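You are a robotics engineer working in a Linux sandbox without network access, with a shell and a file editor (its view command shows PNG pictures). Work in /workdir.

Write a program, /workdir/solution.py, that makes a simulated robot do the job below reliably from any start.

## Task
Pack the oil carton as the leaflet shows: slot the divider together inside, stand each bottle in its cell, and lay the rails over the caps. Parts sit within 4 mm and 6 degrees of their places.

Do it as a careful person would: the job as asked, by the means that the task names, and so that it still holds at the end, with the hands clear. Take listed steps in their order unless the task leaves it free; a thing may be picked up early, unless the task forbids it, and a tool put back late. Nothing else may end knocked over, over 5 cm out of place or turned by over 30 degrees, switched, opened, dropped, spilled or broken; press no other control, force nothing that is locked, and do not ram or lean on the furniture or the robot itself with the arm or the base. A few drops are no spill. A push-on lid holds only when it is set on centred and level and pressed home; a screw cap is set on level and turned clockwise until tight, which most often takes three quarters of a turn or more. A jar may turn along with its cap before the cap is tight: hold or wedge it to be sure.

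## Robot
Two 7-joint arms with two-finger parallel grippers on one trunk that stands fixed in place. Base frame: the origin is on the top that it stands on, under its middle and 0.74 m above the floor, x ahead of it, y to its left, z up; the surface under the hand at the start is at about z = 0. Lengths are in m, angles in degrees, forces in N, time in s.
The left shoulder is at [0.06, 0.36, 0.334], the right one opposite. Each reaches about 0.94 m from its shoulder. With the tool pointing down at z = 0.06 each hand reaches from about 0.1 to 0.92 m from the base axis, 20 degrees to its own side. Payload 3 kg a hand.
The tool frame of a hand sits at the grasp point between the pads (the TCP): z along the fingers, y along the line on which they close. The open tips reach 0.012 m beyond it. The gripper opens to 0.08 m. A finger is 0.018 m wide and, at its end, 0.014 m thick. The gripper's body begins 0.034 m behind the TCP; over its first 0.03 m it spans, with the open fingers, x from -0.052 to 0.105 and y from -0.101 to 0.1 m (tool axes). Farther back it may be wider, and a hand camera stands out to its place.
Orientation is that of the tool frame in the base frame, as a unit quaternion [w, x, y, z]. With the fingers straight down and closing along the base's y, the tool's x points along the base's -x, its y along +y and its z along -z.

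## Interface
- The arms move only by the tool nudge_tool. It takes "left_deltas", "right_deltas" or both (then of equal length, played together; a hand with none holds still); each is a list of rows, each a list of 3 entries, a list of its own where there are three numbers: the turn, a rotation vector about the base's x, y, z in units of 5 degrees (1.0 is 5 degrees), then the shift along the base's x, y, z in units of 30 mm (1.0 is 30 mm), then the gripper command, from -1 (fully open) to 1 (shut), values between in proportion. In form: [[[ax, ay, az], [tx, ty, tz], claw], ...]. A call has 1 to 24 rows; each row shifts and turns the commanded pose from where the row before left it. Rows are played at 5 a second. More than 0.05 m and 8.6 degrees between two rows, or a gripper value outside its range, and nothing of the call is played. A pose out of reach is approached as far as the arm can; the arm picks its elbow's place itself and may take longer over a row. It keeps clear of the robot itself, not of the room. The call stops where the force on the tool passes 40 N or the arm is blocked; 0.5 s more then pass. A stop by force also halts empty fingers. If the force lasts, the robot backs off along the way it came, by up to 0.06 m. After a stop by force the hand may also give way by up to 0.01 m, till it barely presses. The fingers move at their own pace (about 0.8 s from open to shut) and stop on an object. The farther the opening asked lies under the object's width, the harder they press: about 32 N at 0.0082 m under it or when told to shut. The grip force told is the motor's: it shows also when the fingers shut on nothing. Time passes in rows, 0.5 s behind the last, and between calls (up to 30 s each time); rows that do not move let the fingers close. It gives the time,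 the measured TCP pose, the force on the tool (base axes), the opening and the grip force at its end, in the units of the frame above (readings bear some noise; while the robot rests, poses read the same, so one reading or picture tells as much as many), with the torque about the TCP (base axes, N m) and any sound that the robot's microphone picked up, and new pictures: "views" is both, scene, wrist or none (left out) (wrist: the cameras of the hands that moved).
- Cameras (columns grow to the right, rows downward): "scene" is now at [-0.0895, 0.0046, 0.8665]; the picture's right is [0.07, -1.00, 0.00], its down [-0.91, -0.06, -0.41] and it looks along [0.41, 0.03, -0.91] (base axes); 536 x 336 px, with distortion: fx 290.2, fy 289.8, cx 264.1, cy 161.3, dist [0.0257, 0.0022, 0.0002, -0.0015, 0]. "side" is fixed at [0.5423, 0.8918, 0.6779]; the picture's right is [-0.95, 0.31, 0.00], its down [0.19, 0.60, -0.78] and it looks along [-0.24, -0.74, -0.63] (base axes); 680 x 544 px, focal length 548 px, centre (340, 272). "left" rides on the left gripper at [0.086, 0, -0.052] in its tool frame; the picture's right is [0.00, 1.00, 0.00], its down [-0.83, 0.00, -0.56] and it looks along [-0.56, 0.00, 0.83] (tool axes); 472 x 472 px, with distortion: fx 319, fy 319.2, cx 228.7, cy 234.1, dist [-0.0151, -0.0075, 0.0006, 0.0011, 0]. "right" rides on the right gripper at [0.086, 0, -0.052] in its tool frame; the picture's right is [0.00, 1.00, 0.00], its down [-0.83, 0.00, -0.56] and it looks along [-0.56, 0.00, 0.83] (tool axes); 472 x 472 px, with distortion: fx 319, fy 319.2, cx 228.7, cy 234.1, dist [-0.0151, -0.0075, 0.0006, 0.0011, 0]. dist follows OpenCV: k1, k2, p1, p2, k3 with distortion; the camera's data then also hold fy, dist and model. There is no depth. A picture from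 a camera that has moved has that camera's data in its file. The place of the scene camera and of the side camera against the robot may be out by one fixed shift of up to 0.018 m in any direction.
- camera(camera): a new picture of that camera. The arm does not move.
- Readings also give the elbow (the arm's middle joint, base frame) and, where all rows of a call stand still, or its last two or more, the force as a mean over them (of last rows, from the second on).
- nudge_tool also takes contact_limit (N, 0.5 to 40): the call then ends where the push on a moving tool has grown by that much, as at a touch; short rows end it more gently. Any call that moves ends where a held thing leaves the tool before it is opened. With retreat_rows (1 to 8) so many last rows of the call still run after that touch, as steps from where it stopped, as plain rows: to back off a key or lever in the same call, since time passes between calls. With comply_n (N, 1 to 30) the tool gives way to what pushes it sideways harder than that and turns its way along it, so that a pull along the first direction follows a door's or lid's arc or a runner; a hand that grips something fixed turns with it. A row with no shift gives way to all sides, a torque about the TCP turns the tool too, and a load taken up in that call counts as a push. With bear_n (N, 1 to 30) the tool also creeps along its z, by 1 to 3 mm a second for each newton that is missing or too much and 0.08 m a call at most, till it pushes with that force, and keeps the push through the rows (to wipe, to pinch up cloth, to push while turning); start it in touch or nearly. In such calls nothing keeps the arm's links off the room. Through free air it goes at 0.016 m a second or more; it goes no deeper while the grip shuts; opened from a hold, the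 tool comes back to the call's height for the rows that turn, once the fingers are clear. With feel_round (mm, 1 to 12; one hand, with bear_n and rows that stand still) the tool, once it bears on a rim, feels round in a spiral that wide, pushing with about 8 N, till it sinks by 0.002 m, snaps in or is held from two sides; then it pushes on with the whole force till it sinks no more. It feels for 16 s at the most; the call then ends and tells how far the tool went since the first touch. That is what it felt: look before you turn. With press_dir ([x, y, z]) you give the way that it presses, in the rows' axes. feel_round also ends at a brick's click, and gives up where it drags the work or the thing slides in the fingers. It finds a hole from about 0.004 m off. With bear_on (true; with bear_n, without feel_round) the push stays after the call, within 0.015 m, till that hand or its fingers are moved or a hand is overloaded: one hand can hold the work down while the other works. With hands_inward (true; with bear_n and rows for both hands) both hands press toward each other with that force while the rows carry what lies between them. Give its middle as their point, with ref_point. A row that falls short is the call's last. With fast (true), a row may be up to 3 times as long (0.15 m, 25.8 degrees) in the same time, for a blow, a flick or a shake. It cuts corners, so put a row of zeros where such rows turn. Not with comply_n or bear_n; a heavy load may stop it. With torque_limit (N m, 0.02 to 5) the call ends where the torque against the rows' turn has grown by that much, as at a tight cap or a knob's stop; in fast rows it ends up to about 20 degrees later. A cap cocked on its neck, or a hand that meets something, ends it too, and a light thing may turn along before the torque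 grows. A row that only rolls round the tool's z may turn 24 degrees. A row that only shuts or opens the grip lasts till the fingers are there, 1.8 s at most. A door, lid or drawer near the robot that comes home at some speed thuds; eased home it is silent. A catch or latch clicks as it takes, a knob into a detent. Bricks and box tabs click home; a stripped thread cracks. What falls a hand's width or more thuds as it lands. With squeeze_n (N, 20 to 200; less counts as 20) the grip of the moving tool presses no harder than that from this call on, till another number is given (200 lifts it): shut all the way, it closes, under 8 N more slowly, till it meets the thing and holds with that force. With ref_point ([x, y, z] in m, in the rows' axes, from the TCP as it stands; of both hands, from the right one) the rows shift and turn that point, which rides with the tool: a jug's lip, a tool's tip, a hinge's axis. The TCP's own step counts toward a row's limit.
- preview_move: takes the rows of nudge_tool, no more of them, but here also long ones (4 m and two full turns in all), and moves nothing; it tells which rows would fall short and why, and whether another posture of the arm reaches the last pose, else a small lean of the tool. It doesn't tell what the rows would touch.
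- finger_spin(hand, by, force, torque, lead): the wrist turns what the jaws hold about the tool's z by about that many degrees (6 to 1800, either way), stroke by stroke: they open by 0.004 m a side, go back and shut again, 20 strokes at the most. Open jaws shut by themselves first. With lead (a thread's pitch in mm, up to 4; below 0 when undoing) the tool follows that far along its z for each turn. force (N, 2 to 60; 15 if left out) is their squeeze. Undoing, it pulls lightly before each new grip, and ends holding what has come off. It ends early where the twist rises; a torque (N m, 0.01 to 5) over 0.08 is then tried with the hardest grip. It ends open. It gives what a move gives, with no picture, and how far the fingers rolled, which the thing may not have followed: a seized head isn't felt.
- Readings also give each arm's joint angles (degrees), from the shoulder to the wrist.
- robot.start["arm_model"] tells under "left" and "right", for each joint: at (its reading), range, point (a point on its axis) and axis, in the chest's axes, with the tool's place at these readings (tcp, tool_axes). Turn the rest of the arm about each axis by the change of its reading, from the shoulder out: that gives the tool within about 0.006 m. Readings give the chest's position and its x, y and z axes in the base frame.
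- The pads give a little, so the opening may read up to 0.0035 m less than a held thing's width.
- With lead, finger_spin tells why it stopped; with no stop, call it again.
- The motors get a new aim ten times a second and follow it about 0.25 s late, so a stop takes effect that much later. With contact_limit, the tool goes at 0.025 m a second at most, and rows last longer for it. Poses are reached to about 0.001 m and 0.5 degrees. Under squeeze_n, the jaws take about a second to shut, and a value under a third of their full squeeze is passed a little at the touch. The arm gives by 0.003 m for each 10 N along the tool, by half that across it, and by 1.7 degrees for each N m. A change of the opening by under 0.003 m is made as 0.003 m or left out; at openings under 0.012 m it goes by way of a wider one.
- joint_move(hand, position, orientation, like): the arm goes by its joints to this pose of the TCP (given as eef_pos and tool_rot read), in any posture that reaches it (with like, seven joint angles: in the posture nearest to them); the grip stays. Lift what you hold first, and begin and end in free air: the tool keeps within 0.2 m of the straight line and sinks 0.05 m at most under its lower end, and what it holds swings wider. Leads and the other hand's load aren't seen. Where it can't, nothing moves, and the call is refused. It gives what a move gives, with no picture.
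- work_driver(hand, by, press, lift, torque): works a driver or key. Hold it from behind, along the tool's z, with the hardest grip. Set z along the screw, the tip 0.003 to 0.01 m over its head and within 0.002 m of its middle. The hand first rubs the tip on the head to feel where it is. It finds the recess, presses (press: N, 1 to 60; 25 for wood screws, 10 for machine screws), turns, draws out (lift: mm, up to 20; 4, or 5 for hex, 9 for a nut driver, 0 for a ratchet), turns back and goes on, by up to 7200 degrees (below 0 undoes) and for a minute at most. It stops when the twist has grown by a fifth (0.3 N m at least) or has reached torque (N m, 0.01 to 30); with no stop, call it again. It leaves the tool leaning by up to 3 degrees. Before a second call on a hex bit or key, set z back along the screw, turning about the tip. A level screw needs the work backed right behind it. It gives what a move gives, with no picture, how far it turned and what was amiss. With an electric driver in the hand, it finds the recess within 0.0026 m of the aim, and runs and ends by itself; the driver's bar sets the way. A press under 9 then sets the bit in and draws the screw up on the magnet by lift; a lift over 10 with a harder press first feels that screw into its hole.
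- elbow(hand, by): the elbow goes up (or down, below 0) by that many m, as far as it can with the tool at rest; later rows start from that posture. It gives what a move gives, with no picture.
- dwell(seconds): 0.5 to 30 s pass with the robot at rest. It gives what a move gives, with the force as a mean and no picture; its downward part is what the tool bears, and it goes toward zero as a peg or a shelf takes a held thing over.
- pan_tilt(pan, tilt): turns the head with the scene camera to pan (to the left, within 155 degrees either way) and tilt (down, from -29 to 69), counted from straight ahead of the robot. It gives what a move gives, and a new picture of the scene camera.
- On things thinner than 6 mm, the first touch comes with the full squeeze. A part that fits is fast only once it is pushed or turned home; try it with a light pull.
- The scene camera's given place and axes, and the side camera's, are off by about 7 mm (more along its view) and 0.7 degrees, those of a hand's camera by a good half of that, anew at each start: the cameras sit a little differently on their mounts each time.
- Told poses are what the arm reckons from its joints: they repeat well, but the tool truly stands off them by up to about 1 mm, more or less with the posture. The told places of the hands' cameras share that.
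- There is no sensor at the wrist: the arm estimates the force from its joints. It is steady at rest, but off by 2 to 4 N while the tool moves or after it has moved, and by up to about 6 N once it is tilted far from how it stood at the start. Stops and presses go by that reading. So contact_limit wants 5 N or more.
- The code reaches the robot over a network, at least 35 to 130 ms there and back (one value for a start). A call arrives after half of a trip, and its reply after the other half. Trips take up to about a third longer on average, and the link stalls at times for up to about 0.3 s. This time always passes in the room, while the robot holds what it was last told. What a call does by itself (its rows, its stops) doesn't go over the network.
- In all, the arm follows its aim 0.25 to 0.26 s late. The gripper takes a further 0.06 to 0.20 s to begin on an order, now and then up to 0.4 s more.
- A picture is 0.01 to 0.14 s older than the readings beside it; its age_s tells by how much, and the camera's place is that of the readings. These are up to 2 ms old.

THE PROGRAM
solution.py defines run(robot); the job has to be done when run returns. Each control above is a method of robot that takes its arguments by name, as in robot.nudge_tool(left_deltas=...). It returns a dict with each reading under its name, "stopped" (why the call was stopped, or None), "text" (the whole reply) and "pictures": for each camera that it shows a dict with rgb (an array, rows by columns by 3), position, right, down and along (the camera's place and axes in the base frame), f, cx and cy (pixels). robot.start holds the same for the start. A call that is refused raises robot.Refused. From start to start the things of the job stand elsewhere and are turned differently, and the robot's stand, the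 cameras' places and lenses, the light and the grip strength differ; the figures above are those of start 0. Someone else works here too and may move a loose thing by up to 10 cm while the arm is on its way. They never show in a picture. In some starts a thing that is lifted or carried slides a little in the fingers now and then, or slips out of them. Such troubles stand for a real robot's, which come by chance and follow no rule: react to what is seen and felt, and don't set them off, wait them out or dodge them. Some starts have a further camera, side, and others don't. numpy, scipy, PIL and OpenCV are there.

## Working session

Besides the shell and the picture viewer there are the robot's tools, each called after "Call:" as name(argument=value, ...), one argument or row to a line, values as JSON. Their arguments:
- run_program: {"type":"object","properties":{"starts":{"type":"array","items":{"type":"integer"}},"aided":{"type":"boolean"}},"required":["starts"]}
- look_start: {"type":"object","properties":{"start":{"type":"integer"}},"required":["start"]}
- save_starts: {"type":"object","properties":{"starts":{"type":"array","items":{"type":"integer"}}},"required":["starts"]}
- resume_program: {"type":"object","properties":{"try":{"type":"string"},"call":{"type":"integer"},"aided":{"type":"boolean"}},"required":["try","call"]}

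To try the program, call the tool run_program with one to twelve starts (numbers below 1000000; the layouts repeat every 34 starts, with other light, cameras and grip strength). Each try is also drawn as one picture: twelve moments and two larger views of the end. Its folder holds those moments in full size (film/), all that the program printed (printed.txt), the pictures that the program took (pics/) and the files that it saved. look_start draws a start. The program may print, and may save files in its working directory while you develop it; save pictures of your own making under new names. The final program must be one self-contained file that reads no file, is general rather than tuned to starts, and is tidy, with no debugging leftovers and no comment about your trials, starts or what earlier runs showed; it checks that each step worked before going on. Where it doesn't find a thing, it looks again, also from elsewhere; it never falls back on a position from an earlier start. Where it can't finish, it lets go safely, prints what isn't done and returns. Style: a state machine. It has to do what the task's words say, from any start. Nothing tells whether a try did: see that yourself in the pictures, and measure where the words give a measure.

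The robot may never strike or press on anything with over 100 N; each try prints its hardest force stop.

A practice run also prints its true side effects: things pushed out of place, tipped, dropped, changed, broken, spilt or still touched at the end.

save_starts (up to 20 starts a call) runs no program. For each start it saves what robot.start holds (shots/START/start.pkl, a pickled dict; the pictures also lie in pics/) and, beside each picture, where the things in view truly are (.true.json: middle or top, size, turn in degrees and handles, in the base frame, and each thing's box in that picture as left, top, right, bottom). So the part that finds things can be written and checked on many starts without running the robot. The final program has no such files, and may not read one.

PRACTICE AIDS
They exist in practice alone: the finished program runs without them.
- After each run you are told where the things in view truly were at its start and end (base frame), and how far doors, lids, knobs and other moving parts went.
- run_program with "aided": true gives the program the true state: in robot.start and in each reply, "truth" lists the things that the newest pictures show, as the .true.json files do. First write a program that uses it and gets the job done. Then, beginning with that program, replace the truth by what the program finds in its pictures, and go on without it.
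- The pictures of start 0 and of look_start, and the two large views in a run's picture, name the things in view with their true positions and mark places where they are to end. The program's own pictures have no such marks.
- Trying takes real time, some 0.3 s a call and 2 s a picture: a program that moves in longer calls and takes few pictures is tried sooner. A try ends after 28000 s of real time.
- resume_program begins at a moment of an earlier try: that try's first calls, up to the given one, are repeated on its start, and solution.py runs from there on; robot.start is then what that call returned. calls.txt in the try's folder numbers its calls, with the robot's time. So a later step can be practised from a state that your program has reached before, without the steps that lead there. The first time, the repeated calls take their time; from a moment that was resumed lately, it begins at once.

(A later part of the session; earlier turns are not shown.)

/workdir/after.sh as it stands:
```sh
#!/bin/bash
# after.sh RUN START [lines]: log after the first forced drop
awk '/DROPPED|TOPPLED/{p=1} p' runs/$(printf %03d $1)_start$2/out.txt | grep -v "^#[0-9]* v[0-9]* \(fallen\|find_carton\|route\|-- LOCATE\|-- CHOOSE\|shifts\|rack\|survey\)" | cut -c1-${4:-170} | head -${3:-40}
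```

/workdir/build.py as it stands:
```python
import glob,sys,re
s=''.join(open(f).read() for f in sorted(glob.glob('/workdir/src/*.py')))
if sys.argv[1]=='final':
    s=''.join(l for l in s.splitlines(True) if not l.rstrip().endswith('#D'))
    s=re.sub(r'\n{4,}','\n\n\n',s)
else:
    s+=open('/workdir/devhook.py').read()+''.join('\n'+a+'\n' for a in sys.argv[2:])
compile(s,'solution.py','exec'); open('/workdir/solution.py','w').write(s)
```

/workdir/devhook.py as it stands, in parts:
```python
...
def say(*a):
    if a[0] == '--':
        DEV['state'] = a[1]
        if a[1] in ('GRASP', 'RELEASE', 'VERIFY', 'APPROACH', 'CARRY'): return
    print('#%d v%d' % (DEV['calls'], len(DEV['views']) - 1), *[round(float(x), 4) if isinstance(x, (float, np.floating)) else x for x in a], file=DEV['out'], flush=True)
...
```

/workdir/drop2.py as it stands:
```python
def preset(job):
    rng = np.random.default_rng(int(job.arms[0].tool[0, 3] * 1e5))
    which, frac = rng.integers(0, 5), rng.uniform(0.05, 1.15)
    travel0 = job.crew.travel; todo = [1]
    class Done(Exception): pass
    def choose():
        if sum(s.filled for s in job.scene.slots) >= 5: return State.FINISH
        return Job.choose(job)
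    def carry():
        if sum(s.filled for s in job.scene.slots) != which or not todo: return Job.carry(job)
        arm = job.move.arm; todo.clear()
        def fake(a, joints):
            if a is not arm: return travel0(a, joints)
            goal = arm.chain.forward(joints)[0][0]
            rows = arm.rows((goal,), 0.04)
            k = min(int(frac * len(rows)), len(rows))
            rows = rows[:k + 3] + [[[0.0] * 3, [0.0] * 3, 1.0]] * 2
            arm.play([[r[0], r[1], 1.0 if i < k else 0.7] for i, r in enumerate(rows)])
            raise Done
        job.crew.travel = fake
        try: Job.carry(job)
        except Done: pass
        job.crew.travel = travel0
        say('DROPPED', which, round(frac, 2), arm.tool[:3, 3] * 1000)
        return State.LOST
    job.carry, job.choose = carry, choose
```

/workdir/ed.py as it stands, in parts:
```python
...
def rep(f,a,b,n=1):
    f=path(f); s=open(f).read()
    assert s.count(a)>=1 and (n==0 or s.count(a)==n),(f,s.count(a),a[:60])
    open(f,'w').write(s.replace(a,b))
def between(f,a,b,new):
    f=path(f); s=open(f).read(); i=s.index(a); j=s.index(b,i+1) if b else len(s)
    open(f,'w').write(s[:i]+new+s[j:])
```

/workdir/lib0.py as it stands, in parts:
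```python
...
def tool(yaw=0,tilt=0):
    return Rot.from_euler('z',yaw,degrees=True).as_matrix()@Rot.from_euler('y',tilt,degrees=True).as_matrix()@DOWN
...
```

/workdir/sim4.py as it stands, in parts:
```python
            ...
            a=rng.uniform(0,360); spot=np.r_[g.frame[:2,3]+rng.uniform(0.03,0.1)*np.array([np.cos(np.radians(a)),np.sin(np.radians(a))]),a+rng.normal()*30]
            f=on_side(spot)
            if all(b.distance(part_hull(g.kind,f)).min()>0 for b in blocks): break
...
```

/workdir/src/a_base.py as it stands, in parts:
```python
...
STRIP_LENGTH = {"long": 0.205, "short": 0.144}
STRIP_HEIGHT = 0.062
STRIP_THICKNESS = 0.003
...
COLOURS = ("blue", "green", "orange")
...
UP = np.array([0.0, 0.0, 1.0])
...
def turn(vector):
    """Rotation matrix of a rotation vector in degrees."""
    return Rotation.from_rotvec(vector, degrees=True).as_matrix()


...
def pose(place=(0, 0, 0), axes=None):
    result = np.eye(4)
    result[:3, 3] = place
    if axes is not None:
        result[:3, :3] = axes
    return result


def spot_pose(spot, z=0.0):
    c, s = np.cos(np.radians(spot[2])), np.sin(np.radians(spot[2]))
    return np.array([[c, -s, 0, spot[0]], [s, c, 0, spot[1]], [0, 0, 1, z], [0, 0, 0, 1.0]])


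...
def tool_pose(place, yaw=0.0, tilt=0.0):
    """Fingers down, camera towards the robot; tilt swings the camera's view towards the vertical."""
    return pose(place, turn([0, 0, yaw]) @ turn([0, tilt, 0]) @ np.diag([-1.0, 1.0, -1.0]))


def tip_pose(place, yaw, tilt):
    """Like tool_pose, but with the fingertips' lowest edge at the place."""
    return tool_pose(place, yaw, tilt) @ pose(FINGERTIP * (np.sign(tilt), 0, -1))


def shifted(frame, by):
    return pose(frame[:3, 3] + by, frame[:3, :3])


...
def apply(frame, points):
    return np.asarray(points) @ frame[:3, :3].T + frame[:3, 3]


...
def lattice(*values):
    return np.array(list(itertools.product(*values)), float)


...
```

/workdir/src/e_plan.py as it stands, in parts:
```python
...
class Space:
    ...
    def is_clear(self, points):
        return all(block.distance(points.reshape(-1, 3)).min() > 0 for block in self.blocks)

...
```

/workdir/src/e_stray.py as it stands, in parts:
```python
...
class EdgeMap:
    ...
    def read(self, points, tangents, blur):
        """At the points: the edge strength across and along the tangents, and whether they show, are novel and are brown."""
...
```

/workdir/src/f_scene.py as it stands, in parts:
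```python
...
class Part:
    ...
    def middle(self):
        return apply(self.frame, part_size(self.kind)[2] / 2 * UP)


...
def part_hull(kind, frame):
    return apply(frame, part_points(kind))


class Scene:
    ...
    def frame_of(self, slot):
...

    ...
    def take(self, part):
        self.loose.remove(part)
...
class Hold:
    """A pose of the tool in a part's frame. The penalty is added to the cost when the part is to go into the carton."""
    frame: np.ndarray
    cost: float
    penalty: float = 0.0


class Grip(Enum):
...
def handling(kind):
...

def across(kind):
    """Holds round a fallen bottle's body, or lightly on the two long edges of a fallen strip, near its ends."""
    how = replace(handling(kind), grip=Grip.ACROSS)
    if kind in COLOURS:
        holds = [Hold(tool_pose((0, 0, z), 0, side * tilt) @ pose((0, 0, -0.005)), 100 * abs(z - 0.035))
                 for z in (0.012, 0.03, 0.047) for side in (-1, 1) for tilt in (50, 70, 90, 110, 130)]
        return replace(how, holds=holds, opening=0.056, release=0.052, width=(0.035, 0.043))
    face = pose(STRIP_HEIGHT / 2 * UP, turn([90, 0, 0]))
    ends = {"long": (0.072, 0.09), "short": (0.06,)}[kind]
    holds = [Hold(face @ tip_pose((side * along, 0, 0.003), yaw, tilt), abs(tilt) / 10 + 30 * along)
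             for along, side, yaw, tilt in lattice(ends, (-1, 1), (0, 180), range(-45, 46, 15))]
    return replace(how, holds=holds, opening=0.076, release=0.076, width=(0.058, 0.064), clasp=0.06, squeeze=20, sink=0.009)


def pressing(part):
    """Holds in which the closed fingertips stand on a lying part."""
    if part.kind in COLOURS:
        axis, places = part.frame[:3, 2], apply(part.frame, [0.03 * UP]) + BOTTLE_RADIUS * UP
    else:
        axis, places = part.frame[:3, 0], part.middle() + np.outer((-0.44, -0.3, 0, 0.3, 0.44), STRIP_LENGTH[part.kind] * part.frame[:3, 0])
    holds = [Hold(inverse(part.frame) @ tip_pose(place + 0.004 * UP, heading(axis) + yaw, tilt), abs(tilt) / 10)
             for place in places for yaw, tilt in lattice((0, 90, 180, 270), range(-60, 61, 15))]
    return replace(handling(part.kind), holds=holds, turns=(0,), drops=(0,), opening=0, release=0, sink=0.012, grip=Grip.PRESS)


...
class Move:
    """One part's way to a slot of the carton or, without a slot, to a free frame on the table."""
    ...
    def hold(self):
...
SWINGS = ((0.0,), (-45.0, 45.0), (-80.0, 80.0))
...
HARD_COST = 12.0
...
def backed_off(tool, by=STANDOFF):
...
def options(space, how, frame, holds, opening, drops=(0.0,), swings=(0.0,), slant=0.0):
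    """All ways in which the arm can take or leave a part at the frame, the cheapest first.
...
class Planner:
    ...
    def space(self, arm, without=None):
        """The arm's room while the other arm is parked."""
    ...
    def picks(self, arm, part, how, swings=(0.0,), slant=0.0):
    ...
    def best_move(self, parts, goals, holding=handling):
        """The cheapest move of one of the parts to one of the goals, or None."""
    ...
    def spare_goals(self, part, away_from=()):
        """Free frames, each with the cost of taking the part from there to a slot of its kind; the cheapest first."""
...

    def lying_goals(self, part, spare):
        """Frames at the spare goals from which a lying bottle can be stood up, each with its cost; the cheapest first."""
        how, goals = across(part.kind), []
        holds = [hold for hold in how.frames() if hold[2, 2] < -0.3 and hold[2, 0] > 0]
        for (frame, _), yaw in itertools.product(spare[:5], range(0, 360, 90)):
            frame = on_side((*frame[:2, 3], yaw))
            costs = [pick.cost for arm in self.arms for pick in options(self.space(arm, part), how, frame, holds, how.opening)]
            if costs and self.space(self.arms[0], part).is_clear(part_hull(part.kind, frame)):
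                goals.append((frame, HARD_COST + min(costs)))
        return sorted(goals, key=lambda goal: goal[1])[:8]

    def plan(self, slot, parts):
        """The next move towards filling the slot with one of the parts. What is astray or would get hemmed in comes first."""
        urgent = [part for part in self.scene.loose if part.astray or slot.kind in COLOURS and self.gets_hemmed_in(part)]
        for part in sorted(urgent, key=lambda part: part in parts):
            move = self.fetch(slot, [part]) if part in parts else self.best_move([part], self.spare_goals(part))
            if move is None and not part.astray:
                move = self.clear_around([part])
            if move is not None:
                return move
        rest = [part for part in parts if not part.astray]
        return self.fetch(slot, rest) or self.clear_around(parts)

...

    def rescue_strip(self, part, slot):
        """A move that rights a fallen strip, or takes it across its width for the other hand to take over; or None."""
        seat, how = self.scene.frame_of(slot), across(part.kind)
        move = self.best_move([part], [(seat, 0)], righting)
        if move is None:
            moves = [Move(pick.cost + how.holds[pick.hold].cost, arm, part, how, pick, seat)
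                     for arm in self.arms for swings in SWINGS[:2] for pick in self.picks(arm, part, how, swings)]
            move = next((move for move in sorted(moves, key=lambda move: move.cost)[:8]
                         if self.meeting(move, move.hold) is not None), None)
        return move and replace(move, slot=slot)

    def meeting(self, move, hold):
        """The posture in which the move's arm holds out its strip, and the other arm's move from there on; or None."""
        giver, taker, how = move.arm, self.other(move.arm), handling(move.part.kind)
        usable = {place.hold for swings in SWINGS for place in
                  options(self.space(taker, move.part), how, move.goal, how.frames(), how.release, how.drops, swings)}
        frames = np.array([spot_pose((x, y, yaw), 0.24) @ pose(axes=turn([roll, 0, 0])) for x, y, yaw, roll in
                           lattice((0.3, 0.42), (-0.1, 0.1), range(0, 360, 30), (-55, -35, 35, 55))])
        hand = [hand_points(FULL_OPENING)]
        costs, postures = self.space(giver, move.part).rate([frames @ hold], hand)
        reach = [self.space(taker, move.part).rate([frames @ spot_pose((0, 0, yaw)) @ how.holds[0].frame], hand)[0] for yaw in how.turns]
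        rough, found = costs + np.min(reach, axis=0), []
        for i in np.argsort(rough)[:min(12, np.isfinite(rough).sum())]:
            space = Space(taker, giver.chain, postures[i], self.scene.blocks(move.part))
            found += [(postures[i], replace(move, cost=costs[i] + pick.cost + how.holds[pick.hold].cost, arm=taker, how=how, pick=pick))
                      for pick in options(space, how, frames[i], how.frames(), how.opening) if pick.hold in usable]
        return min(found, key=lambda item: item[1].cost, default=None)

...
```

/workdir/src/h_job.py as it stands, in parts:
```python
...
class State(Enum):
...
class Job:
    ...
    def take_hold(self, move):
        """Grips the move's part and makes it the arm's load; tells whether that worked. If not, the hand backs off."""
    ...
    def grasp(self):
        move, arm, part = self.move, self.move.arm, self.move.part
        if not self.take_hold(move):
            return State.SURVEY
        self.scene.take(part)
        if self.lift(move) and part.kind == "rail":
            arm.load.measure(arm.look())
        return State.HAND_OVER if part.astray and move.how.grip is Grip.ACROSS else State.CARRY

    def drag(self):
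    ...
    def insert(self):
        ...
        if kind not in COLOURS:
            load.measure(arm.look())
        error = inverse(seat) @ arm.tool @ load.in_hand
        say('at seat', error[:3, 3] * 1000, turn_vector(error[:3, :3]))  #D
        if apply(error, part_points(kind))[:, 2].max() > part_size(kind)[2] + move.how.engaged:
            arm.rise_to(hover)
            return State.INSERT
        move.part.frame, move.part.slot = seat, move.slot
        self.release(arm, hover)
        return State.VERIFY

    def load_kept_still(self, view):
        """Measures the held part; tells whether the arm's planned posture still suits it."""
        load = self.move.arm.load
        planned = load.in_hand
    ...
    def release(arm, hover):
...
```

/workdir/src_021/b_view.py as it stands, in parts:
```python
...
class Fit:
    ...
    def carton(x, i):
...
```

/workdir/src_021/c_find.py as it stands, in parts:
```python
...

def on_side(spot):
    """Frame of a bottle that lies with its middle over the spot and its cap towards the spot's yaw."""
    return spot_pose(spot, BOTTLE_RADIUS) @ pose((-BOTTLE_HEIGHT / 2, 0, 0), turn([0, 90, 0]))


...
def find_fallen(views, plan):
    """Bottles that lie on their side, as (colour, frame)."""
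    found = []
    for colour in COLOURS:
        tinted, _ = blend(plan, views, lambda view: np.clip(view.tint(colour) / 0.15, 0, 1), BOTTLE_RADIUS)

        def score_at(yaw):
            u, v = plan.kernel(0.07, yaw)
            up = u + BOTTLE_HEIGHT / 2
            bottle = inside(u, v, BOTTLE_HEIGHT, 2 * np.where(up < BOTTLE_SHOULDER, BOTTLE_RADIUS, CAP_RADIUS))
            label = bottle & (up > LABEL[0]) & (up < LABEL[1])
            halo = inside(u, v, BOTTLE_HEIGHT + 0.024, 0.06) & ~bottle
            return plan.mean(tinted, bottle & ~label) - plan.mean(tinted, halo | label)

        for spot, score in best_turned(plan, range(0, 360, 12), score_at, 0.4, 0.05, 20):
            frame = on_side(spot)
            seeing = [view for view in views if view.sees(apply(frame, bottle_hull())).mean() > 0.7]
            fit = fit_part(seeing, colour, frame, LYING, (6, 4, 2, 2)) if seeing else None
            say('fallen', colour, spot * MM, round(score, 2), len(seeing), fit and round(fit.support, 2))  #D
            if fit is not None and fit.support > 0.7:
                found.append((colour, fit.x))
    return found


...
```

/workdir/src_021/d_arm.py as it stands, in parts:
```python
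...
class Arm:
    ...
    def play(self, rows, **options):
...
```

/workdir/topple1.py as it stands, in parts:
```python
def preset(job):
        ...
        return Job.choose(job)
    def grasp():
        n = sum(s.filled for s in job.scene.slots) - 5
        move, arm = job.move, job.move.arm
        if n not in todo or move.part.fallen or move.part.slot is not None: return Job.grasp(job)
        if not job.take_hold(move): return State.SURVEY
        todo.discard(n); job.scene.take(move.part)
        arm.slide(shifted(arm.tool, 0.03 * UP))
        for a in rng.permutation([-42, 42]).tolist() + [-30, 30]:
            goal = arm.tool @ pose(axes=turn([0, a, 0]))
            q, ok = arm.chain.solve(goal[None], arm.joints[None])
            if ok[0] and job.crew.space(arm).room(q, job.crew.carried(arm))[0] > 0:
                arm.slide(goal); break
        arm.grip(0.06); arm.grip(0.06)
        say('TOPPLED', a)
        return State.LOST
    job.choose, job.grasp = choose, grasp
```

View /workdir/v/a.png

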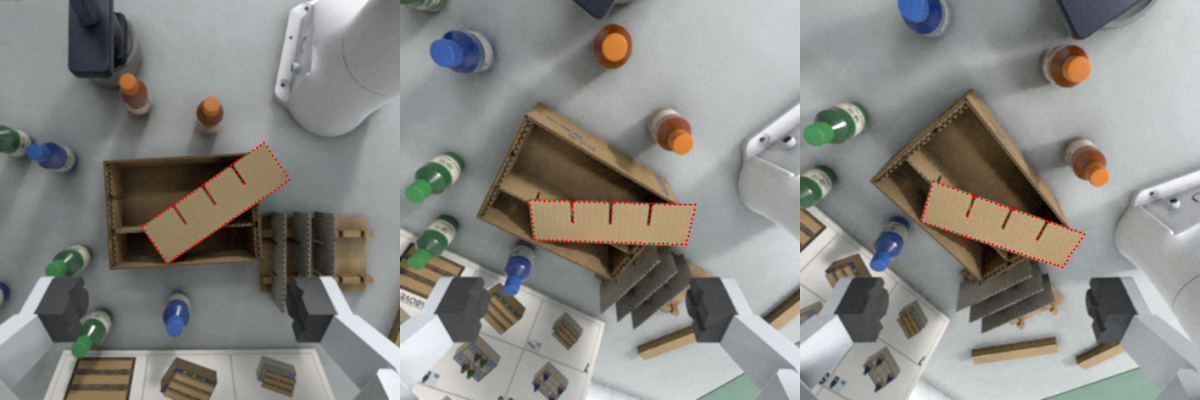

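```bash
cd /workdir && cat > p.py <<'EOF'
from ed import *
rep('f_scene.py','''    """A pose of the tool in a part's frame. The penalty is added to the cost when the part is to go into the carton."""''',
'''    """A pose of the tool in a part's frame. The penalty tells how ill it suits for taking the part on to the carton."""''')
between('f_scene.py','''def across(kind):''','''def pressing(part):''','''def across(kind):
    """Holds round a fallen bottle's body, or lightly on the two long edges of a fallen strip."""
    how = replace(handling(kind), grip=Grip.ACROSS)
    if kind in COLOURS:
        holds = [Hold(tool_pose((0, 0, z), 0, tilt) @ pose((0, 0, -0.005)), 100 * abs(z - 0.035), 10 * (not 0 < tilt < 80))
                 for z, tilt in lattice((0.012, 0.03, 0.047), (50, 70, 90, 110, 130, -50, -70, -90, -110, -130))]
        return replace(how, holds=holds, opening=0.056, release=0.052, width=(0.035, 0.043))
    face = pose(STRIP_HEIGHT / 2 * UP, turn([90, 0, 0]))
    places = {"long": (0.025, 0.072, 0.09), "short": (0.01, 0.06)}[kind]
    holds = []
    for along, side, yaw, tilt in lattice(places, (-1, 1), (0, 180), range(-45, 46, 15)):
        frame = face @ tip_pose((side * along, 0, 0.003), yaw, tilt)
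        covers_middle = side * apply(frame, (0, 0, -0.07))[0] < 0.055
        holds.append(Hold(frame, abs(tilt) / 10 + 30 * along, 10 * covers_middle))
    return replace(how, holds=holds, opening=0.076, release=0.076, width=(0.058, 0.064), clasp=0.06, squeeze=20, sink=0.009)


''')
between('f_scene.py','''    def lying_goals(self, part, spare):''','''    def plan(self, slot, parts):''','''    def lying_goals(self, part, spare):
        """Frames at the spare goals where a fallen part would lie handy, each with its cost; the cheapest first."""
        how, goals = across(part.kind), []
        holds = [hold.frame for hold in how.holds if not hold.penalty]
        for (frame, _), yaw in itertools.product(spare[:5], range(0, 360, 90)):
            frame = laid(part.kind, (*frame[:2, 3], yaw))
            costs = [pick.cost for arm in self.arms for pick in options(self.space(arm, part), how, frame, holds, how.opening)]
            if costs and self.space(self.arms[0], part).is_clear(part_hull(part.kind, frame)):
                goals.append((frame, HARD_COST + min(costs)))
        return sorted(goals, key=lambda goal: goal[1])[:8]

''')
between('f_scene.py','''    def rescue_strip(self, part, slot):''','''    def meeting(self, move, hold):''','''    def rescue_strip(self, part, slot):
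        """A move that rights a fallen strip, offers it to the other hand, or lays it down where it is easier to take; or None."""
        seat, how = self.scene.frame_of(slot), across(part.kind)
        move = self.best_move([part], [(seat, 0)], righting)
        if move is not None:
            return replace(move, slot=slot)
        moves = [Move(pick.cost + how.holds[pick.hold].cost + how.holds[pick.hold].penalty, arm, part, how, pick, seat, slot)
                 for arm in self.arms for swings in SWINGS[:2] for pick in self.picks(arm, part, how, swings)]
        for move in sorted(moves, key=lambda move: move.cost)[:6]:
            if self.meeting(move, move.hold) is not None:
                return move
        return self.best_move([part], self.lying_goals(part, self.spare_goals(part)), across) if moves else None

''')
rep('c_find.py','''def on_side(spot):
    """Frame of a bottle that lies with its middle over the spot and its cap towards the spot's yaw."""
    return spot_pose''','''def laid(kind, spot):
    """Frame of a strip or a bottle that lies on the table along the spot's yaw, with its middle over the spot."""
    if kind in STRIP_LENGTH:
        return spot_pose(spot, STRIP_THICKNESS / 2) @ pose((0, STRIP_HEIGHT / 2, 0), turn([90, 0, 0]))
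    return spot_pose''')
rep('c_find.py','frame = on_side(spot)','frame = laid(colour, spot)')
rep('h_job.py','''        return State.HAND_OVER if part.astray and move.how.grip is Grip.ACROSS else State.CARRY
''','''        return State.HAND_OVER if move.slot is not None and move.how.grip is Grip.ACROSS else State.CARRY
''')
rep('h_job.py','''        self.release(arm, hover)
        part.frame, part.slot, part.failures, part.set_aside = move.place.frame, None, 0, True
''','''        self.release(arm, hover)
        part.frame, part.slot, part.failures, part.set_aside = move.place.frame, None, 0, True
        if part.astray:
            self.whereabouts = part.middle()
            return State.SURVEY
''')
rep('sim4.py','on_side(spot)','laid(g.kind,spot)')
EOF
python p.py;  OMP_NUM_THREADS=1 python t32.py 26 49; python build.py dev "$(cat drop2.py)"
```

```text
PROPER left 0 []
PROPER right 0 []
ACROSS left 11 [(12, 0.5), (13, 0.8), (83, 1.1), (11, 1.3), (2, 1.5), (55, 1.6), (27, 1.8), (26, 2.1)]
  meet None
  meet None
  meet None
ACROSS right 8 [(11, 1.4), (12, 2.1), (13, 3.1), (26, 3.4), (10, 3.5), (27, 4.2), (55, 4.3), (83, 4.5)]
  meet None
  meet None
  meet None
(<Grip.ACROSS: 2>, np.float64(17.904957484080903))
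```

```bash
cd /workdir && python - <<'EOF'
s=open('drop2.py').read()
s=s.replace("    job.carry, job.choose = carry, choose\n",'''    def grasp():
        move, arm = job.move, job.move.arm
        if sum(s.filled for s in job.scene.slots) != which or not todo or not early: return Job.grasp(job)
        if not job.take_hold(move): return State.SURVEY
        todo.clear(); job.scene.take(move.part)
        goal = move.pick.frame @ move.hold
        rows = arm.rows((backed_off(goal), shifted(goal, move.pick.lift)), 0.025)
        rows += [[[0.0] * 3, [0.0] * 3, 1.0]] * 2
        k = int(rng.integers(1, len(rows) - 1))
        arm.play([[r[0], r[1], 1.0 if i < k else 0.7] for i, r in enumerate(rows)])
        say('DROPPED early', which, k)
        return State.LOST
    early = rng.uniform() < 0.45 and int(job.arms[0].tool[0, 3] * 1e5) != 0
    job.carry, job.choose, job.grasp = carry, choose, grasp
''')
open('drop2.py','w').write(s)
EOF
python build.py dev "$(cat drop2.py)"
```

```text
(no output)
```

Call:
run_program(
  starts=[49,39,41,42,44,48,52,53,55,57],
  aided=true,
)

```text
start 49: the program did not end by itself; ended at 439 s after 225 calls; force stops 0; side effects: none; picture: runs/027_start49/film.png
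truly, at the start (base frame, m): oil carton middle [0.252, 0.118, 0.038], turned -87.0 degrees; short strip middle [0.328, 0.263, 0.039], turned -180.0 degrees; short strip middle [0.328, 0.298, 0.039], turned -180.0 degrees; short strip middle [0.328, 0.333, 0.039], turned -180.0 degrees; long strip middle [0.328, 0.368, 0.039], turned -180.0 degrees; long strip middle [0.328, 0.403, 0.039], turned -180.0 degrees; blue oil bottle middle [0.172, -0.076, 0.048], turned 68.0 degrees; green oil bottle middle [0.33, -0.052, 0.048], turned 173.0 degrees; green oil bottle middle [0.436, -0.019, 0.048], turned 2.0 degrees; blue oil bottle middle [0.407, 0.109, 0.048], turned -117.0 degrees; orange oil bottle middle [0.092, -0.23, 0.048], turned -66.0 degrees; orange oil bottle middle [0.081, 0.047, 0.048], turned -86.0 degrees; orange oil bottle middle [0.11, 0.158, 0.048], turned 147.0 degrees; orange oil bottle middle [0.248, -0.232, 0.048], turned 33.0 degrees; blue oil bottle middle [0.394, -0.194, 0.048], turned 167.0 degrees; green oil bottle middle [0.147, -0.148, 0.048], turned -94.0 degrees
truly, at the end (base frame, m): oil carton middle [0.252, 0.119, 0.038], turned -87.0 degrees; short strip middle [0.328, 0.263, 0.039], turned -180.0 degrees; short strip middle [0.328, 0.298, 0.039], turned -180.0 degrees; short strip middle [0.328, 0.333, 0.039], turned -180.0 degrees; long strip middle [0.501, 0.6, 0.002], turned -179.0 degrees; long strip middle [0.276, 0.12, 0.037], turned 93.0 degrees; blue oil bottle middle [0.172, -0.076, 0.048], turned 68.0 degrees; green oil bottle middle [0.33, -0.052, 0.048], turned 173.0 degrees; green oil bottle middle [0.436, -0.019, 0.048], turned 2.0 degrees; blue oil bottle middle [0.407, 0.109, 0.048], turned -117.0 degrees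; orange oil bottle middle [0.092, -0.23, 0.048], turned -66.0 degrees; orange oil bottle middle [0.081, 0.047, 0.048], turned -86.0 degrees; orange oil bottle middle [0.11, 0.158, 0.048], turned 147.0 degrees; orange oil bottle middle [0.248, -0.232, 0.048], turned 33.0 degrees; blue oil bottle middle [0.394, -0.194, 0.048], turned 167.0 degrees; green oil bottle middle [0.147, -0.148, 0.048], turned -94.0 degrees

start 39: the program ran to its end; ended at 195 s after 146 calls; force stops 0; side effects: none; picture: runs/027_start39/film.png
truly, at the start (base frame, m): oil carton middle [0.302, 0.016, 0.038], turned -93.0 degrees; short strip middle [0.355, 0.177, 0.039], turned 178.0 degrees; short strip middle [0.356, 0.212, 0.039], turned 178.0 degrees; short strip middle [0.357, 0.247, 0.039], turned 178.0 degrees; long strip middle [0.358, 0.282, 0.039], turned 178.0 degrees; long strip middle [0.359, 0.317, 0.039], turned 178.0 degrees; blue oil bottle middle [0.42, -0.157, 0.048], turned -2.0 degrees; green oil bottle middle [0.334, -0.189, 0.048], turned -151.0 degrees; green oil bottle middle [0.498, -0.258, 0.048], turned 18.0 degrees; blue oil bottle middle [0.074, -0.087, 0.048], turned 150.0 degrees; orange oil bottle middle [0.176, -0.041, 0.048], turned -29.0 degrees; orange oil bottle middle [0.135, -0.223, 0.048], turned 32.0 degrees; orange oil bottle middle [0.277, -0.321, 0.048], turned 166.0 degrees; orange oil bottle middle [0.415, -0.282, 0.048], turned -156.0 degrees; blue oil bottle middle [0.624, -0.209, 0.048], turned -16.0 degrees; green oil bottle middle [0.248, -0.22, 0.048], turned -159.0 degrees
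truly, at the end (base frame, m): oil carton middle [0.302, 0.016, 0.038], turned -92.0 degrees; short strip middle [0.304, 0.065, 0.037], turned 177.0 degrees; short strip middle [0.302, 0.016, 0.037], turned 177.0 degrees; short strip middle [0.299, -0.033, 0.037], turned 178.0 degrees; long strip middle [0.326, 0.015, 0.037], turned 87.0 degrees; long strip middle [0.277, 0.018, 0.037], turned 88.0 degrees; blue oil bottle middle [0.42, -0.157, 0.048], turned -2.0 degrees; green oil bottle middle [0.334, -0.189, 0.048], turned -151.0 degrees; green oil bottle middle [0.498, -0.258, 0.048], turned 18.0 degrees; blue oil bottle middle [0.074, -0.087, 0.048], turned 150.0 degrees; orange oil bottle middle [0.176, -0.041, 0.048], turned -29.0 degrees; orange oil bottle middle [0.135, -0.223, 0.048], turned 32.0 degrees; orange oil bottle middle [0.277, -0.321, 0.048], turned 166.0 degrees; orange oil bottle middle [0.415, -0.282, 0.048], turned -156.0 degrees; green oil bottle middle [0.248, -0.22, 0.048], turned -159.0 degrees; green oil bottle middle [0.607, -0.291, 0.048], turned -24.0 degrees
Not packed: blue, blue, blue, blue, green, green, green, green, orange, orange, orange, orange, rail, rail, rail

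start 41: the program ran to its end; ended at 443 s after 273 calls; force stops 0; side effects: none; picture: runs/027_start41/film.png
truly, at the start (base frame, m): oil carton middle [0.341, 0.01, 0.038], turned 2.0 degrees; short strip middle [0.31, 0.182, 0.039], turned 158.0 degrees; short strip middle [0.323, 0.215, 0.039], turned 158.0 degrees; short strip middle [0.336, 0.247, 0.039], turned 158.0 degrees; long strip middle [0.35, 0.279, 0.039], turned 158.0 degrees; long strip middle [0.363, 0.312, 0.039], turned 158.0 degrees; blue oil bottle middle [0.113, -0.122, 0.048], turned -10.0 degrees; green oil bottle middle [0.204, -0.141, 0.048], turned 101.0 degrees; green oil bottle middle [0.364, -0.213, 0.048], turned -136.0 degrees; blue oil bottle middle [0.178, 0.014, 0.048], turned -16.0 degrees; orange oil bottle middle [0.185, -0.264, 0.048], turned -49.0 degrees; orange oil bottle middle [0.291, -0.276, 0.048], turned -109.0 degrees; orange oil bottle middle [0.508, -0.413, 0.048], turned 75.0 degrees; orange oil bottle middle [0.326, -0.124, 0.048], turned 178.0 degrees; blue oil bottle middle [0.391, -0.14, 0.048], turned -146.0 degrees; green oil bottle middle [0.21, -0.342, 0.048], turned 169.0 degrees
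truly, at the end (base frame, m): oil carton middle [0.34, 0.008, 0.038], turned 3.0 degrees; short strip middle [0.341, 0.008, 0.037], turned 93.0 degrees; short strip middle [0.292, 0.006, 0.037], turned 93.0 degrees; short strip middle [0.389, 0.011, 0.037], turned 93.0 degrees; long strip middle [0.339, 0.032, 0.037], turned 3.0 degrees; long strip middle [0.341, -0.016, 0.037], turned -177.0 degrees; blue oil bottle middle [0.113, -0.122, 0.048], turned -10.0 degrees; green oil bottle middle [0.204, -0.141, 0.048], turned 101.0 degrees; green oil bottle middle [0.364, -0.213, 0.048], turned -136.0 degrees; blue oil bottle middle [0.178, 0.014, 0.048], turned -16.0 degrees; orange oil bottle middle [0.185, -0.264, 0.048], turned -49.0 degrees; orange oil bottle middle [0.291, -0.276, 0.048], turned -109.0 degrees; orange oil bottle middle [0.508, -0.413, 0.048], turned 75.0 degrees; orange oil bottle middle [0.326, -0.124, 0.048], turned 178.0 degrees; blue oil bottle middle [0.391, -0.14, 0.048], turned -146.0 degrees; green oil bottle middle [0.21, -0.342, 0.048], turned 169.0 degrees
Not packed: blue, blue, blue, blue, green, green, green, green, orange, orange, orange, orange, rail, rail, rail

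start 42: the program did not end by itself; ended at 150 s after 103 calls; force stops 0; side effects: none; picture: runs/027_start42/film.png
truly, at the start (base frame, m): oil carton middle [0.314, 0.02, 0.038], turned -90.0 degrees; short strip middle [0.297, 0.163, 0.039], turned 180.0 degrees; short strip middle [0.298, 0.198, 0.039], turned 180.0 degrees; short strip middle [0.298, 0.233, 0.039], turned 180.0 degrees; long strip middle [0.298, 0.268, 0.039], turned 180.0 degrees; long strip middle [0.298, 0.303, 0.039], turned 180.0 degrees; blue oil bottle middle [0.44, 0.059, 0.048], turned -42.0 degrees; green oil bottle middle [0.193, 0.002, 0.048], turned 111.0 degrees; green oil bottle middle [0.245, -0.44, 0.048], turned -117.0 degrees; blue oil bottle middle [0.278, -0.229, 0.048], turned 94.0 degrees; orange oil bottle middle [0.15, -0.168, 0.048], turned 169.0 degrees; orange oil bottle middle [0.135, -0.074, 0.048], turned 110.0 degrees; orange oil bottle middle [0.238, -0.15, 0.048], turned -57.0 degrees; orange oil bottle middle [0.556, -0.287, 0.048], turned 49.0 degrees; blue oil bottle middle [0.361, -0.293, 0.048], turned 78.0 degrees; green oil bottle middle [0.34, -0.137, 0.048], turned -157.0 degrees
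truly, at the end (base frame, m): oil carton middle [0.314, 0.019, 0.038], turned -90.0 degrees; short strip middle [0.298, 0.163, 0.039], turned 180.0 degrees; short strip middle [0.314, 0.056, 0.068], turned -179.0 degrees; short strip middle [0.298, 0.233, 0.039], turned 180.0 degrees; long strip middle [0.339, 0.019, 0.037], turned 90.0 degrees; long strip middle [0.29, 0.019, 0.037], turned -90.0 degrees; blue oil bottle middle [0.44, 0.059, 0.048], turned -42.0 degrees; green oil bottle middle [0.193, 0.002, 0.048], turned 111.0 degrees; green oil bottle middle [0.245, -0.44, 0.048], turned -117.0 degrees; blue oil bottle middle [0.278, -0.229, 0.048], turned 94.0 degrees; orange oil bottle middle [0.15, -0.168, 0.048], turned 169.0 degrees; orange oil bottle middle [0.135, -0.074, 0.048], turned 110.0 degrees; orange oil bottle middle [0.238, -0.15, 0.048], turned -57.0 degrees; orange oil bottle middle [0.556, -0.287, 0.048], turned 49.0 degrees; blue oil bottle middle [0.361, -0.293, 0.048], turned 78.0 degrees; green oil bottle middle [0.34, -0.137, 0.048], turned -157.0 degrees

start 44: the program ran to its end; ended at 248 s after 176 calls; force stops 0; side effects: none; picture: runs/027_start44/film.png
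truly, at the start (base frame, m): oil carton middle [0.305, 0.028, 0.038], turned -90.0 degrees; short strip middle [0.38, 0.188, 0.039], turned -174.0 degrees; short strip middle [0.376, 0.223, 0.039], turned -174.0 degrees; short strip middle [0.373, 0.258, 0.039], turned -174.0 degrees; long strip middle [0.37, 0.292, 0.039], turned -174.0 degrees; long strip middle [0.366, 0.327, 0.039], turned -174.0 degrees; blue oil bottle middle [0.171, -0.133, 0.048], turned 15.0 degrees; green oil bottle middle [0.303, -0.144, 0.048], turned -23.0 degrees; green oil bottle middle [0.478, 0.062, 0.048], turned -12.0 degrees; blue oil bottle middle [0.176, -0.052, 0.048], turned -107.0 degrees; orange oil bottle middle [0.282, -0.29, 0.048], turned -72.0 degrees; orange oil bottle middle [0.16, -0.215, 0.048], turned 120.0 degrees; orange oil bottle middle [0.505, -0.239, 0.048], turned -169.0 degrees; orange oil bottle middle [0.388, -0.158, 0.048], turned 59.0 degrees; blue oil bottle middle [0.602, -0.302, 0.048], turned 160.0 degrees; green oil bottle middle [0.441, -0.03, 0.048], turned 177.0 degrees
truly, at the end (base frame, m): oil carton middle [0.305, 0.028, 0.038], turned -90.0 degrees; short strip middle [0.305, -0.021, 0.037], turned -180.0 degrees; short strip middle [0.305, 0.076, 0.037], turned -180.0 degrees; short strip middle [0.305, 0.028, 0.037], turned -180.0 degrees; long strip middle [0.33, 0.028, 0.037], turned 90.0 degrees; long strip middle [0.281, 0.027, 0.037], turned 90.0 degrees; blue oil bottle middle [0.171, -0.133, 0.048], turned 15.0 degrees; green oil bottle middle [0.303, -0.144, 0.048], turned -23.0 degrees; green oil bottle middle [0.478, 0.062, 0.048], turned -12.0 degrees; blue oil bottle middle [0.176, -0.052, 0.048], turned -107.0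 degrees; orange oil bottle middle [0.282, -0.29, 0.048], turned -72.0 degrees; orange oil bottle middle [0.16, -0.215, 0.048], turned 120.0 degrees; orange oil bottle middle [0.505, -0.239, 0.048], turned -169.0 degrees; orange oil bottle middle [0.388, -0.158, 0.048], turned 59.0 degrees; blue oil bottle middle [0.602, -0.302, 0.048], turned 160.0 degrees; green oil bottle middle [0.441, -0.03, 0.048], turned 177.0 degrees
Not packed: blue, blue, blue, blue, green, green, green, green, orange, orange, orange, orange, rail, rail, rail

start 48: the program ran to its end; ended at 271 s after 183 calls; force stops 0; side effects: none; picture: runs/027_start48/film.png
truly, at the start (base frame, m): oil carton middle [0.264, 0.17, 0.038], turned -90.0 degrees; short strip middle [0.369, 0.326, 0.039], turned -171.0 degrees; short strip middle [0.363, 0.36, 0.039], turned -171.0 degrees; short strip middle [0.357, 0.395, 0.039], turned -171.0 degrees; long strip middle [0.352, 0.429, 0.039], turned -171.0 degrees; long strip middle [0.346, 0.464, 0.039], turned -171.0 degrees; blue oil bottle middle [0.384, 0.223, 0.048], turned 19.0 degrees; green oil bottle middle [0.094, -0.017, 0.048], turned -28.0 degrees; green oil bottle middle [0.092, 0.066, 0.048], turned 93.0 degrees; blue oil bottle middle [0.217, 0.012, 0.048], turned 51.0 degrees; orange oil bottle middle [0.283, 0.018, 0.048], turned 91.0 degrees; orange oil bottle middle [0.052, -0.147, 0.048], turned 7.0 degrees; orange oil bottle middle [0.355, 0.009, 0.048], turned 74.0 degrees; orange oil bottle middle [0.421, -0.132, 0.048], turned -52.0 degrees; blue oil bottle middle [0.201, -0.104, 0.048], turned 125.0 degrees; green oil bottle middle [0.275, -0.086, 0.048], turned -19.0 degrees
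truly, at the end (base frame, m): oil carton middle [0.261, 0.173, 0.038], turned -90.0 degrees; short strip middle [0.262, 0.222, 0.037], turned -180.0 degrees; short strip middle [0.261, 0.173, 0.037], turned -180.0 degrees; short strip middle [0.262, 0.124, 0.037], turned -180.0 degrees; long strip middle [0.237, 0.173, 0.037], turned 90.0 degrees; long strip middle [0.286, 0.173, 0.037], turned 90.0 degrees; blue oil bottle middle [0.384, 0.223, 0.048], turned 19.0 degrees; green oil bottle middle [0.094, -0.017, 0.048], turned -28.0 degrees; green oil bottle middle [0.092, 0.066, 0.048], turned 93.0 degrees; blue oil bottle middle [0.217, 0.012, 0.048], turned 51.0 degrees; orange oil bottle middle [0.283, 0.018, 0.048], turned 91.0 degrees; orange oil bottle middle [0.052, -0.147, 0.048], turned 7.0 degrees; orange oil bottle middle [0.355, 0.009, 0.048], turned 74.0 degrees; orange oil bottle middle [0.421, -0.132, 0.048], turned -52.0 degrees; blue oil bottle middle [0.201, -0.104, 0.048], turned 125.0 degrees; green oil bottle middle [0.275, -0.086, 0.048], turned -19.0 degrees
Not packed: blue, blue, blue, blue, green, green, green, green, orange, orange, orange, orange, rail, rail, rail

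start 52: the program ran to its end; ended at 251 s after 176 calls; force stops 0; side effects: none; picture: runs/027_start52/film.png
truly, at the start (base frame, m): oil carton middle [0.314, 0.07, 0.038], turned -90.0 degrees; short strip middle [0.337, 0.229, 0.039], turned 167.0 degrees; short strip middle [0.345, 0.263, 0.039], turned 167.0 degrees; short strip middle [0.353, 0.297, 0.039], turned 167.0 degrees; long strip middle [0.361, 0.331, 0.039], turned 167.0 degrees; long strip middle [0.369, 0.366, 0.039], turned 167.0 degrees; blue oil bottle middle [0.085, 0.107, 0.048], turned -93.0 degrees; green oil bottle middle [0.25, -0.225, 0.048], turned -51.0 degrees; green oil bottle middle [0.304, -0.153, 0.048], turned -150.0 degrees; blue oil bottle middle [0.448, -0.022, 0.048], turned -126.0 degrees; orange oil bottle middle [0.456, -0.1, 0.048], turned -106.0 degrees; orange oil bottle middle [0.374, -0.252, 0.048], turned 30.0 degrees; orange oil bottle middle [0.331, -0.08, 0.048], turned -56.0 degrees; orange oil bottle middle [0.562, -0.257, 0.048], turned -114.0 degrees; blue oil bottle middle [0.439, 0.102, 0.048], turned -133.0 degrees; green oil bottle middle [0.481, -0.277, 0.048], turned -135.0 degrees
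truly, at the end (base frame, m): oil carton middle [0.311, 0.072, 0.038], turned -90.0 degrees; short strip middle [0.312, 0.072, 0.037], turned -180.0 degrees; short strip middle [0.311, 0.023, 0.037], turned -179.0 degrees; short strip middle [0.31, 0.121, 0.037], turned -180.0 degrees; long strip middle [0.287, 0.072, 0.037], turned 90.0 degrees; long strip middle [0.335, 0.072, 0.037], turned 90.0 degrees; blue oil bottle middle [0.085, 0.107, 0.048], turned -93.0 degrees; green oil bottle middle [0.25, -0.225, 0.048], turned -51.0 degrees; green oil bottle middle [0.304, -0.153, 0.048], turned -150.0 degrees; blue oil bottle middle [0.448, -0.022, 0.048], turned -126.0 degrees; orange oil bottle middle [0.456, -0.1, 0.048], turned -106.0 degrees; orange oil bottle middle [0.374, -0.252, 0.048], turned 30.0 degrees; orange oil bottle middle [0.331, -0.08, 0.048], turned -56.0 degrees; orange oil bottle middle [0.562, -0.257, 0.048], turned -114.0 degrees; blue oil bottle middle [0.439, 0.102, 0.048], turned -133.0 degrees; green oil bottle middle [0.481, -0.277, 0.048], turned -135.0 degrees
Not packed: blue, blue, blue, blue, green, green, green, green, orange, orange, orange, orange, rail, rail, rail

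start 53: the program ran to its end; ended at 798 s after 391 calls; force stops 0; side effects: none; picture: runs/027_start53/film.png
truly, at the start (base frame, m): oil carton middle [0.314, 0.02, 0.038], turned -90.0 degrees; short strip middle [0.275, 0.17, 0.039], turned 172.0 degrees; short strip middle [0.28, 0.204, 0.039], turned 172.0 degrees; short strip middle [0.285, 0.239, 0.039], turned 172.0 degrees; long strip middle [0.289, 0.274, 0.039], turned 172.0 degrees; long strip middle [0.294, 0.308, 0.039], turned 172.0 degrees; blue oil bottle middle [0.478, -0.042, 0.048], turned 72.0 degrees; green oil bottle middle [0.433, 0.074, 0.048], turned -83.0 degrees; green oil bottle middle [0.201, -0.037, 0.048], turned -3.0 degrees; blue oil bottle middle [0.256, -0.175, 0.048], turned -140.0 degrees; orange oil bottle middle [0.131, -0.073, 0.048], turned 69.0 degrees; orange oil bottle middle [0.183, -0.243, 0.048], turned 44.0 degrees; orange oil bottle middle [0.297, -0.277, 0.048], turned -6.0 degrees; orange oil bottle middle [0.641, -0.212, 0.048], turned -56.0 degrees; blue oil bottle middle [0.335, -0.127, 0.048], turned -167.0 degrees; green oil bottle middle [0.463, -0.218, 0.048], turned -159.0 degrees
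truly, at the end (base frame, m): oil carton middle [0.312, 0.019, 0.038], turned -90.0 degrees; short strip middle [0.312, -0.03, 0.037], turned -180.0 degrees; short strip middle [0.312, 0.018, 0.037], turned 180.0 degrees; short strip middle [0.303, 0.131, 0.031], turned -178.0 degrees; long strip middle [0.337, 0.019, 0.037], turned -90.0 degrees; long strip middle [0.288, 0.018, 0.037], turned -90.0 degrees; blue oil bottle middle [0.551, -0.45, 0.048], turned 27.0 degrees; green oil bottle middle [0.475, 0.275, 0.048], turned -68.0 degrees; green oil bottle middle [0.526, -0.325, 0.048], turned -2.0 degrees; blue oil bottle middle [0.256, -0.175, 0.048], turned -140.0 degrees; orange oil bottle middle [0.131, -0.073, 0.048], turned 69.0 degrees; orange oil bottle middle [0.183, -0.243, 0.048], turned 44.0 degrees; orange oil bottle middle [0.297, -0.277, 0.048], turned -6.0 degrees; orange oil bottle middle [0.641, -0.212, 0.048], turned -56.0 degrees; blue oil bottle middle [0.335, -0.127, 0.048], turned -167.0 degrees; green oil bottle middle [0.463, -0.218, 0.048], turned -159.0 degrees
Not packed: short, blue, blue, blue, blue, green, green, green, green, orange, orange, orange, orange, rail, rail, rail

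start 55: the program ran to its end; ended at 293 s after 201 calls; force stops 0; side effects: none; picture: runs/027_start55/film.png
truly, at the start (base frame, m): oil carton middle [0.301, 0.013, 0.038], turned -87.0 degrees; short strip middle [0.377, 0.175, 0.039], turned -169.0 degrees; short strip middle [0.37, 0.209, 0.039], turned -169.0 degrees; short strip middle [0.363, 0.243, 0.039], turned -169.0 degrees; long strip middle [0.357, 0.278, 0.039], turned -169.0 degrees; long strip middle [0.35, 0.312, 0.039], turned -169.0 degrees; blue oil bottle middle [0.129, -0.015, 0.048], turned -160.0 degrees; green oil bottle middle [0.165, -0.091, 0.048], turned 44.0 degrees; green oil bottle middle [0.215, -0.174, 0.048], turned -1.0 degrees; blue oil bottle middle [0.417, -0.416, 0.048], turned -87.0 degrees; orange oil bottle middle [0.299, -0.29, 0.048], turned -139.0 degrees; orange oil bottle middle [0.43, -0.264, 0.048], turned 135.0 degrees; orange oil bottle middle [0.538, -0.311, 0.048], turned -53.0 degrees; orange oil bottle middle [0.373, -0.182, 0.048], turned -34.0 degrees; blue oil bottle middle [0.127, -0.256, 0.048], turned -165.0 degrees; green oil bottle middle [0.472, -0.09, 0.048], turned -107.0 degrees
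truly, at the end (base frame, m): oil carton middle [0.299, 0.015, 0.038], turned -87.0 degrees; short strip middle [0.302, -0.033, 0.037], turned -177.0 degrees; short strip middle [0.298, 0.064, 0.037], turned -177.0 degrees; short strip middle [0.299, 0.015, 0.037], turned -177.0 degrees; long strip middle [0.324, 0.017, 0.037], turned 93.0 degrees; long strip middle [0.275, 0.014, 0.037], turned 93.0 degrees; blue oil bottle middle [0.129, -0.015, 0.048], turned -160.0 degrees; green oil bottle middle [0.165, -0.091, 0.048], turned 44.0 degrees; green oil bottle middle [0.215, -0.174, 0.048], turned -1.0 degrees; blue oil bottle middle [0.417, -0.416, 0.048], turned -87.0 degrees; orange oil bottle middle [0.299, -0.29, 0.048], turned -139.0 degrees; orange oil bottle middle [0.43, -0.264, 0.048], turned 135.0 degrees; orange oil bottle middle [0.538, -0.311, 0.048], turned -53.0 degrees; orange oil bottle middle [0.373, -0.182, 0.048], turned -34.0 degrees; blue oil bottle middle [0.127, -0.256, 0.048], turned -165.0 degrees; green oil bottle middle [0.472, -0.09, 0.048], turned -107.0 degrees
Not packed: blue, blue, blue, blue, green, green, green, green, orange, orange, orange, orange, rail, rail, rail

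start 57: the program did not end by itself; ended at 194 s after 143 calls; force stops 0; side effects: none; picture: runs/027_start57/film.png
truly, at the start (base frame, m): oil carton middle [0.304, 0.022, 0.038], turned -87.0 degrees; short strip middle [0.341, 0.184, 0.039], turned 169.0 degrees; short strip middle [0.348, 0.218, 0.039], turned 169.0 degrees; short strip middle [0.354, 0.252, 0.039], turned 169.0 degrees; long strip middle [0.361, 0.287, 0.039], turned 169.0 degrees; long strip middle [0.368, 0.321, 0.039], turned 169.0 degrees; blue oil bottle middle [0.452, 0.107, 0.048], turned 14.0 degrees; green oil bottle middle [0.18, 0.084, 0.048], turned 92.0 degrees; green oil bottle middle [0.073, -0.169, 0.048], turned -77.0 degrees; blue oil bottle middle [0.137, -0.074, 0.048], turned 82.0 degrees; orange oil bottle middle [0.208, -0.276, 0.048], turned 17.0 degrees; orange oil bottle middle [0.34, -0.16, 0.048], turned 134.0 degrees; orange oil bottle middle [0.433, -0.126, 0.048], turned 61.0 degrees; orange oil bottle middle [0.308, -0.272, 0.048], turned -78.0 degrees; blue oil bottle middle [0.404, -0.278, 0.048], turned 102.0 degrees; green oil bottle middle [0.65, -0.246, 0.048], turned 31.0 degrees
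truly, at the end (base frame, m): oil carton middle [0.304, 0.023, 0.038], turned -87.0 degrees; short strip middle [0.334, 0.149, 0.03], turned 174.0 degrees; short strip middle [0.304, 0.023, 0.037], turned -177.0 degrees; short strip middle [0.307, -0.026, 0.037], turned -177.0 degrees; long strip middle [0.329, 0.025, 0.037], turned 93.0 degrees; long strip middle [0.28, 0.022, 0.037], turned 93.0 degrees; blue oil bottle middle [0.452, 0.107, 0.048], turned 14.0 degrees; green oil bottle middle [0.18, 0.084, 0.048], turned 92.0 degrees; green oil bottle middle [0.073, -0.169, 0.048], turned -77.0 degrees; blue oil bottle middle [0.137, -0.074, 0.048], turned 82.0 degrees; orange oil bottle middle [0.208, -0.276, 0.048], turned 17.0 degrees; orange oil bottle middle [0.34, -0.16, 0.048], turned 134.0 degrees; orange oil bottle middle [0.433, -0.126, 0.048], turned 61.0 degrees; orange oil bottle middle [0.308, -0.272, 0.048], turned -78.0 degrees; blue oil bottle middle [0.404, -0.278, 0.048], turned 102.0 degrees; green oil bottle middle [0.65, -0.246, 0.048], turned 31.0 degrees
```

```bash
cd /workdir; for s in 49 42 57; do echo == $s; ls runs/027_start$s; tail -n 3 runs/027_start$s/printed.txt; tail -n 2 runs/027_start$s/calls.txt | cut -c1-200; ./after.sh 27 $s 100 150 | tail -n 12; done; grep END runs/027_*/out.txt runs/025_*/out.txt runs/026_*/out.txt
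```

```text
== 49
calls.txt
film
film.png
out.txt
pics
printed.txt
solution.py
224 438.6 s joint_move
225 438.7 s camera
#186 v64 sight long -0.11 [12.97 -2.36 56.92] [ -0.  -17.2  -0. ]
#186 v64 -- RUMMAGE
#197 v69 stray 5 0.45 (array([500.92, 599.75,  -0.96]), array([ 0.01, -1.  , -0.01]))
#197 v69 plan long left 3.2 ACROSS hold 52 [500.57 630.75] [-25.   4.  -8. 150.   1.  26. -33.] slot
#200 v70 plate [0.39] 0.457
#202 v71 plate [0.28] 0.4535
#204 v71 NOTE nudge_tool {'stopped': "stopped in row 8 (left hand): the force on the tool changed by as much as was asked; the commanded pose now lies
#204 v71 sunk -0.5843
#204 v71 grip [ 0.01 -0.26 -0.58] 0.076
#207 v71 -- SURVEY
#223 v78 -- SEARCH
#225 v79 overlook [0.27 0.45 0.08] 0.91 0.76
== 42
calls.txt
film
film.png
out.txt
pics
printed.txt
solution.py
102 150.2 s joint_move
103 150.3 s camera
#82 v24 DROPPED 2 0.68 [314.4  19.2 170.3]
#82 v24 -- LOST
#82 v24 LOST short [314.4  19.2 170.3] 0.0125
#86 v26 -- SURVEY
#101 v33 -- SEARCH
#103 v34 overlook [0.47 0.1  0.09] 0.9 0.78
== 57
calls.txt
film
film.png
out.txt
pics
printed.txt
solution.py
142 193.3 s joint_move
143 193.5 s camera
#123 v36 DROPPED 4 0.05 [302.5  72.8 170.9]
#123 v36 -- LOST
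#123 v36 LOST short [302.5  72.8 170.9] 0.0125
#127 v38 -- SURVEY
#141 v44 -- SEARCH
#143 v45 overlook [-0.6  -0.64 -0.14] 0.92 0.8
runs/027_start39/out.txt:#146 v46 END cpu 24 time [194.8]
runs/027_start41/out.txt:#273 v89 END cpu 119 time [443.1]
runs/027_start44/out.txt:#176 v57 END cpu 51 time [247.9]
runs/027_start48/out.txt:#183 v58 END cpu 53 time [271.2]
runs/027_start52/out.txt:#176 v56 END cpu 43 time [250.7]
runs/027_start53/out.txt:#391 v146 END cpu 297 time [797.7]
runs/027_start55/out.txt:#201 v60 END cpu 50 time [292.8]
runs/025_start36/out.txt:#332 v99 END cpu 234 time [651.4]
runs/025_start54/out.txt:#28 v9 END cpu 11 time [48.0]
runs/026_start34/out.txt:#189 v58 END cpu 49 time [270.1]
runs/026_start36/out.txt:#167 v52 END cpu 36 time [227.1]
runs/026_start49/out.txt:#368 v140 END cpu 431 time [937.6]
```

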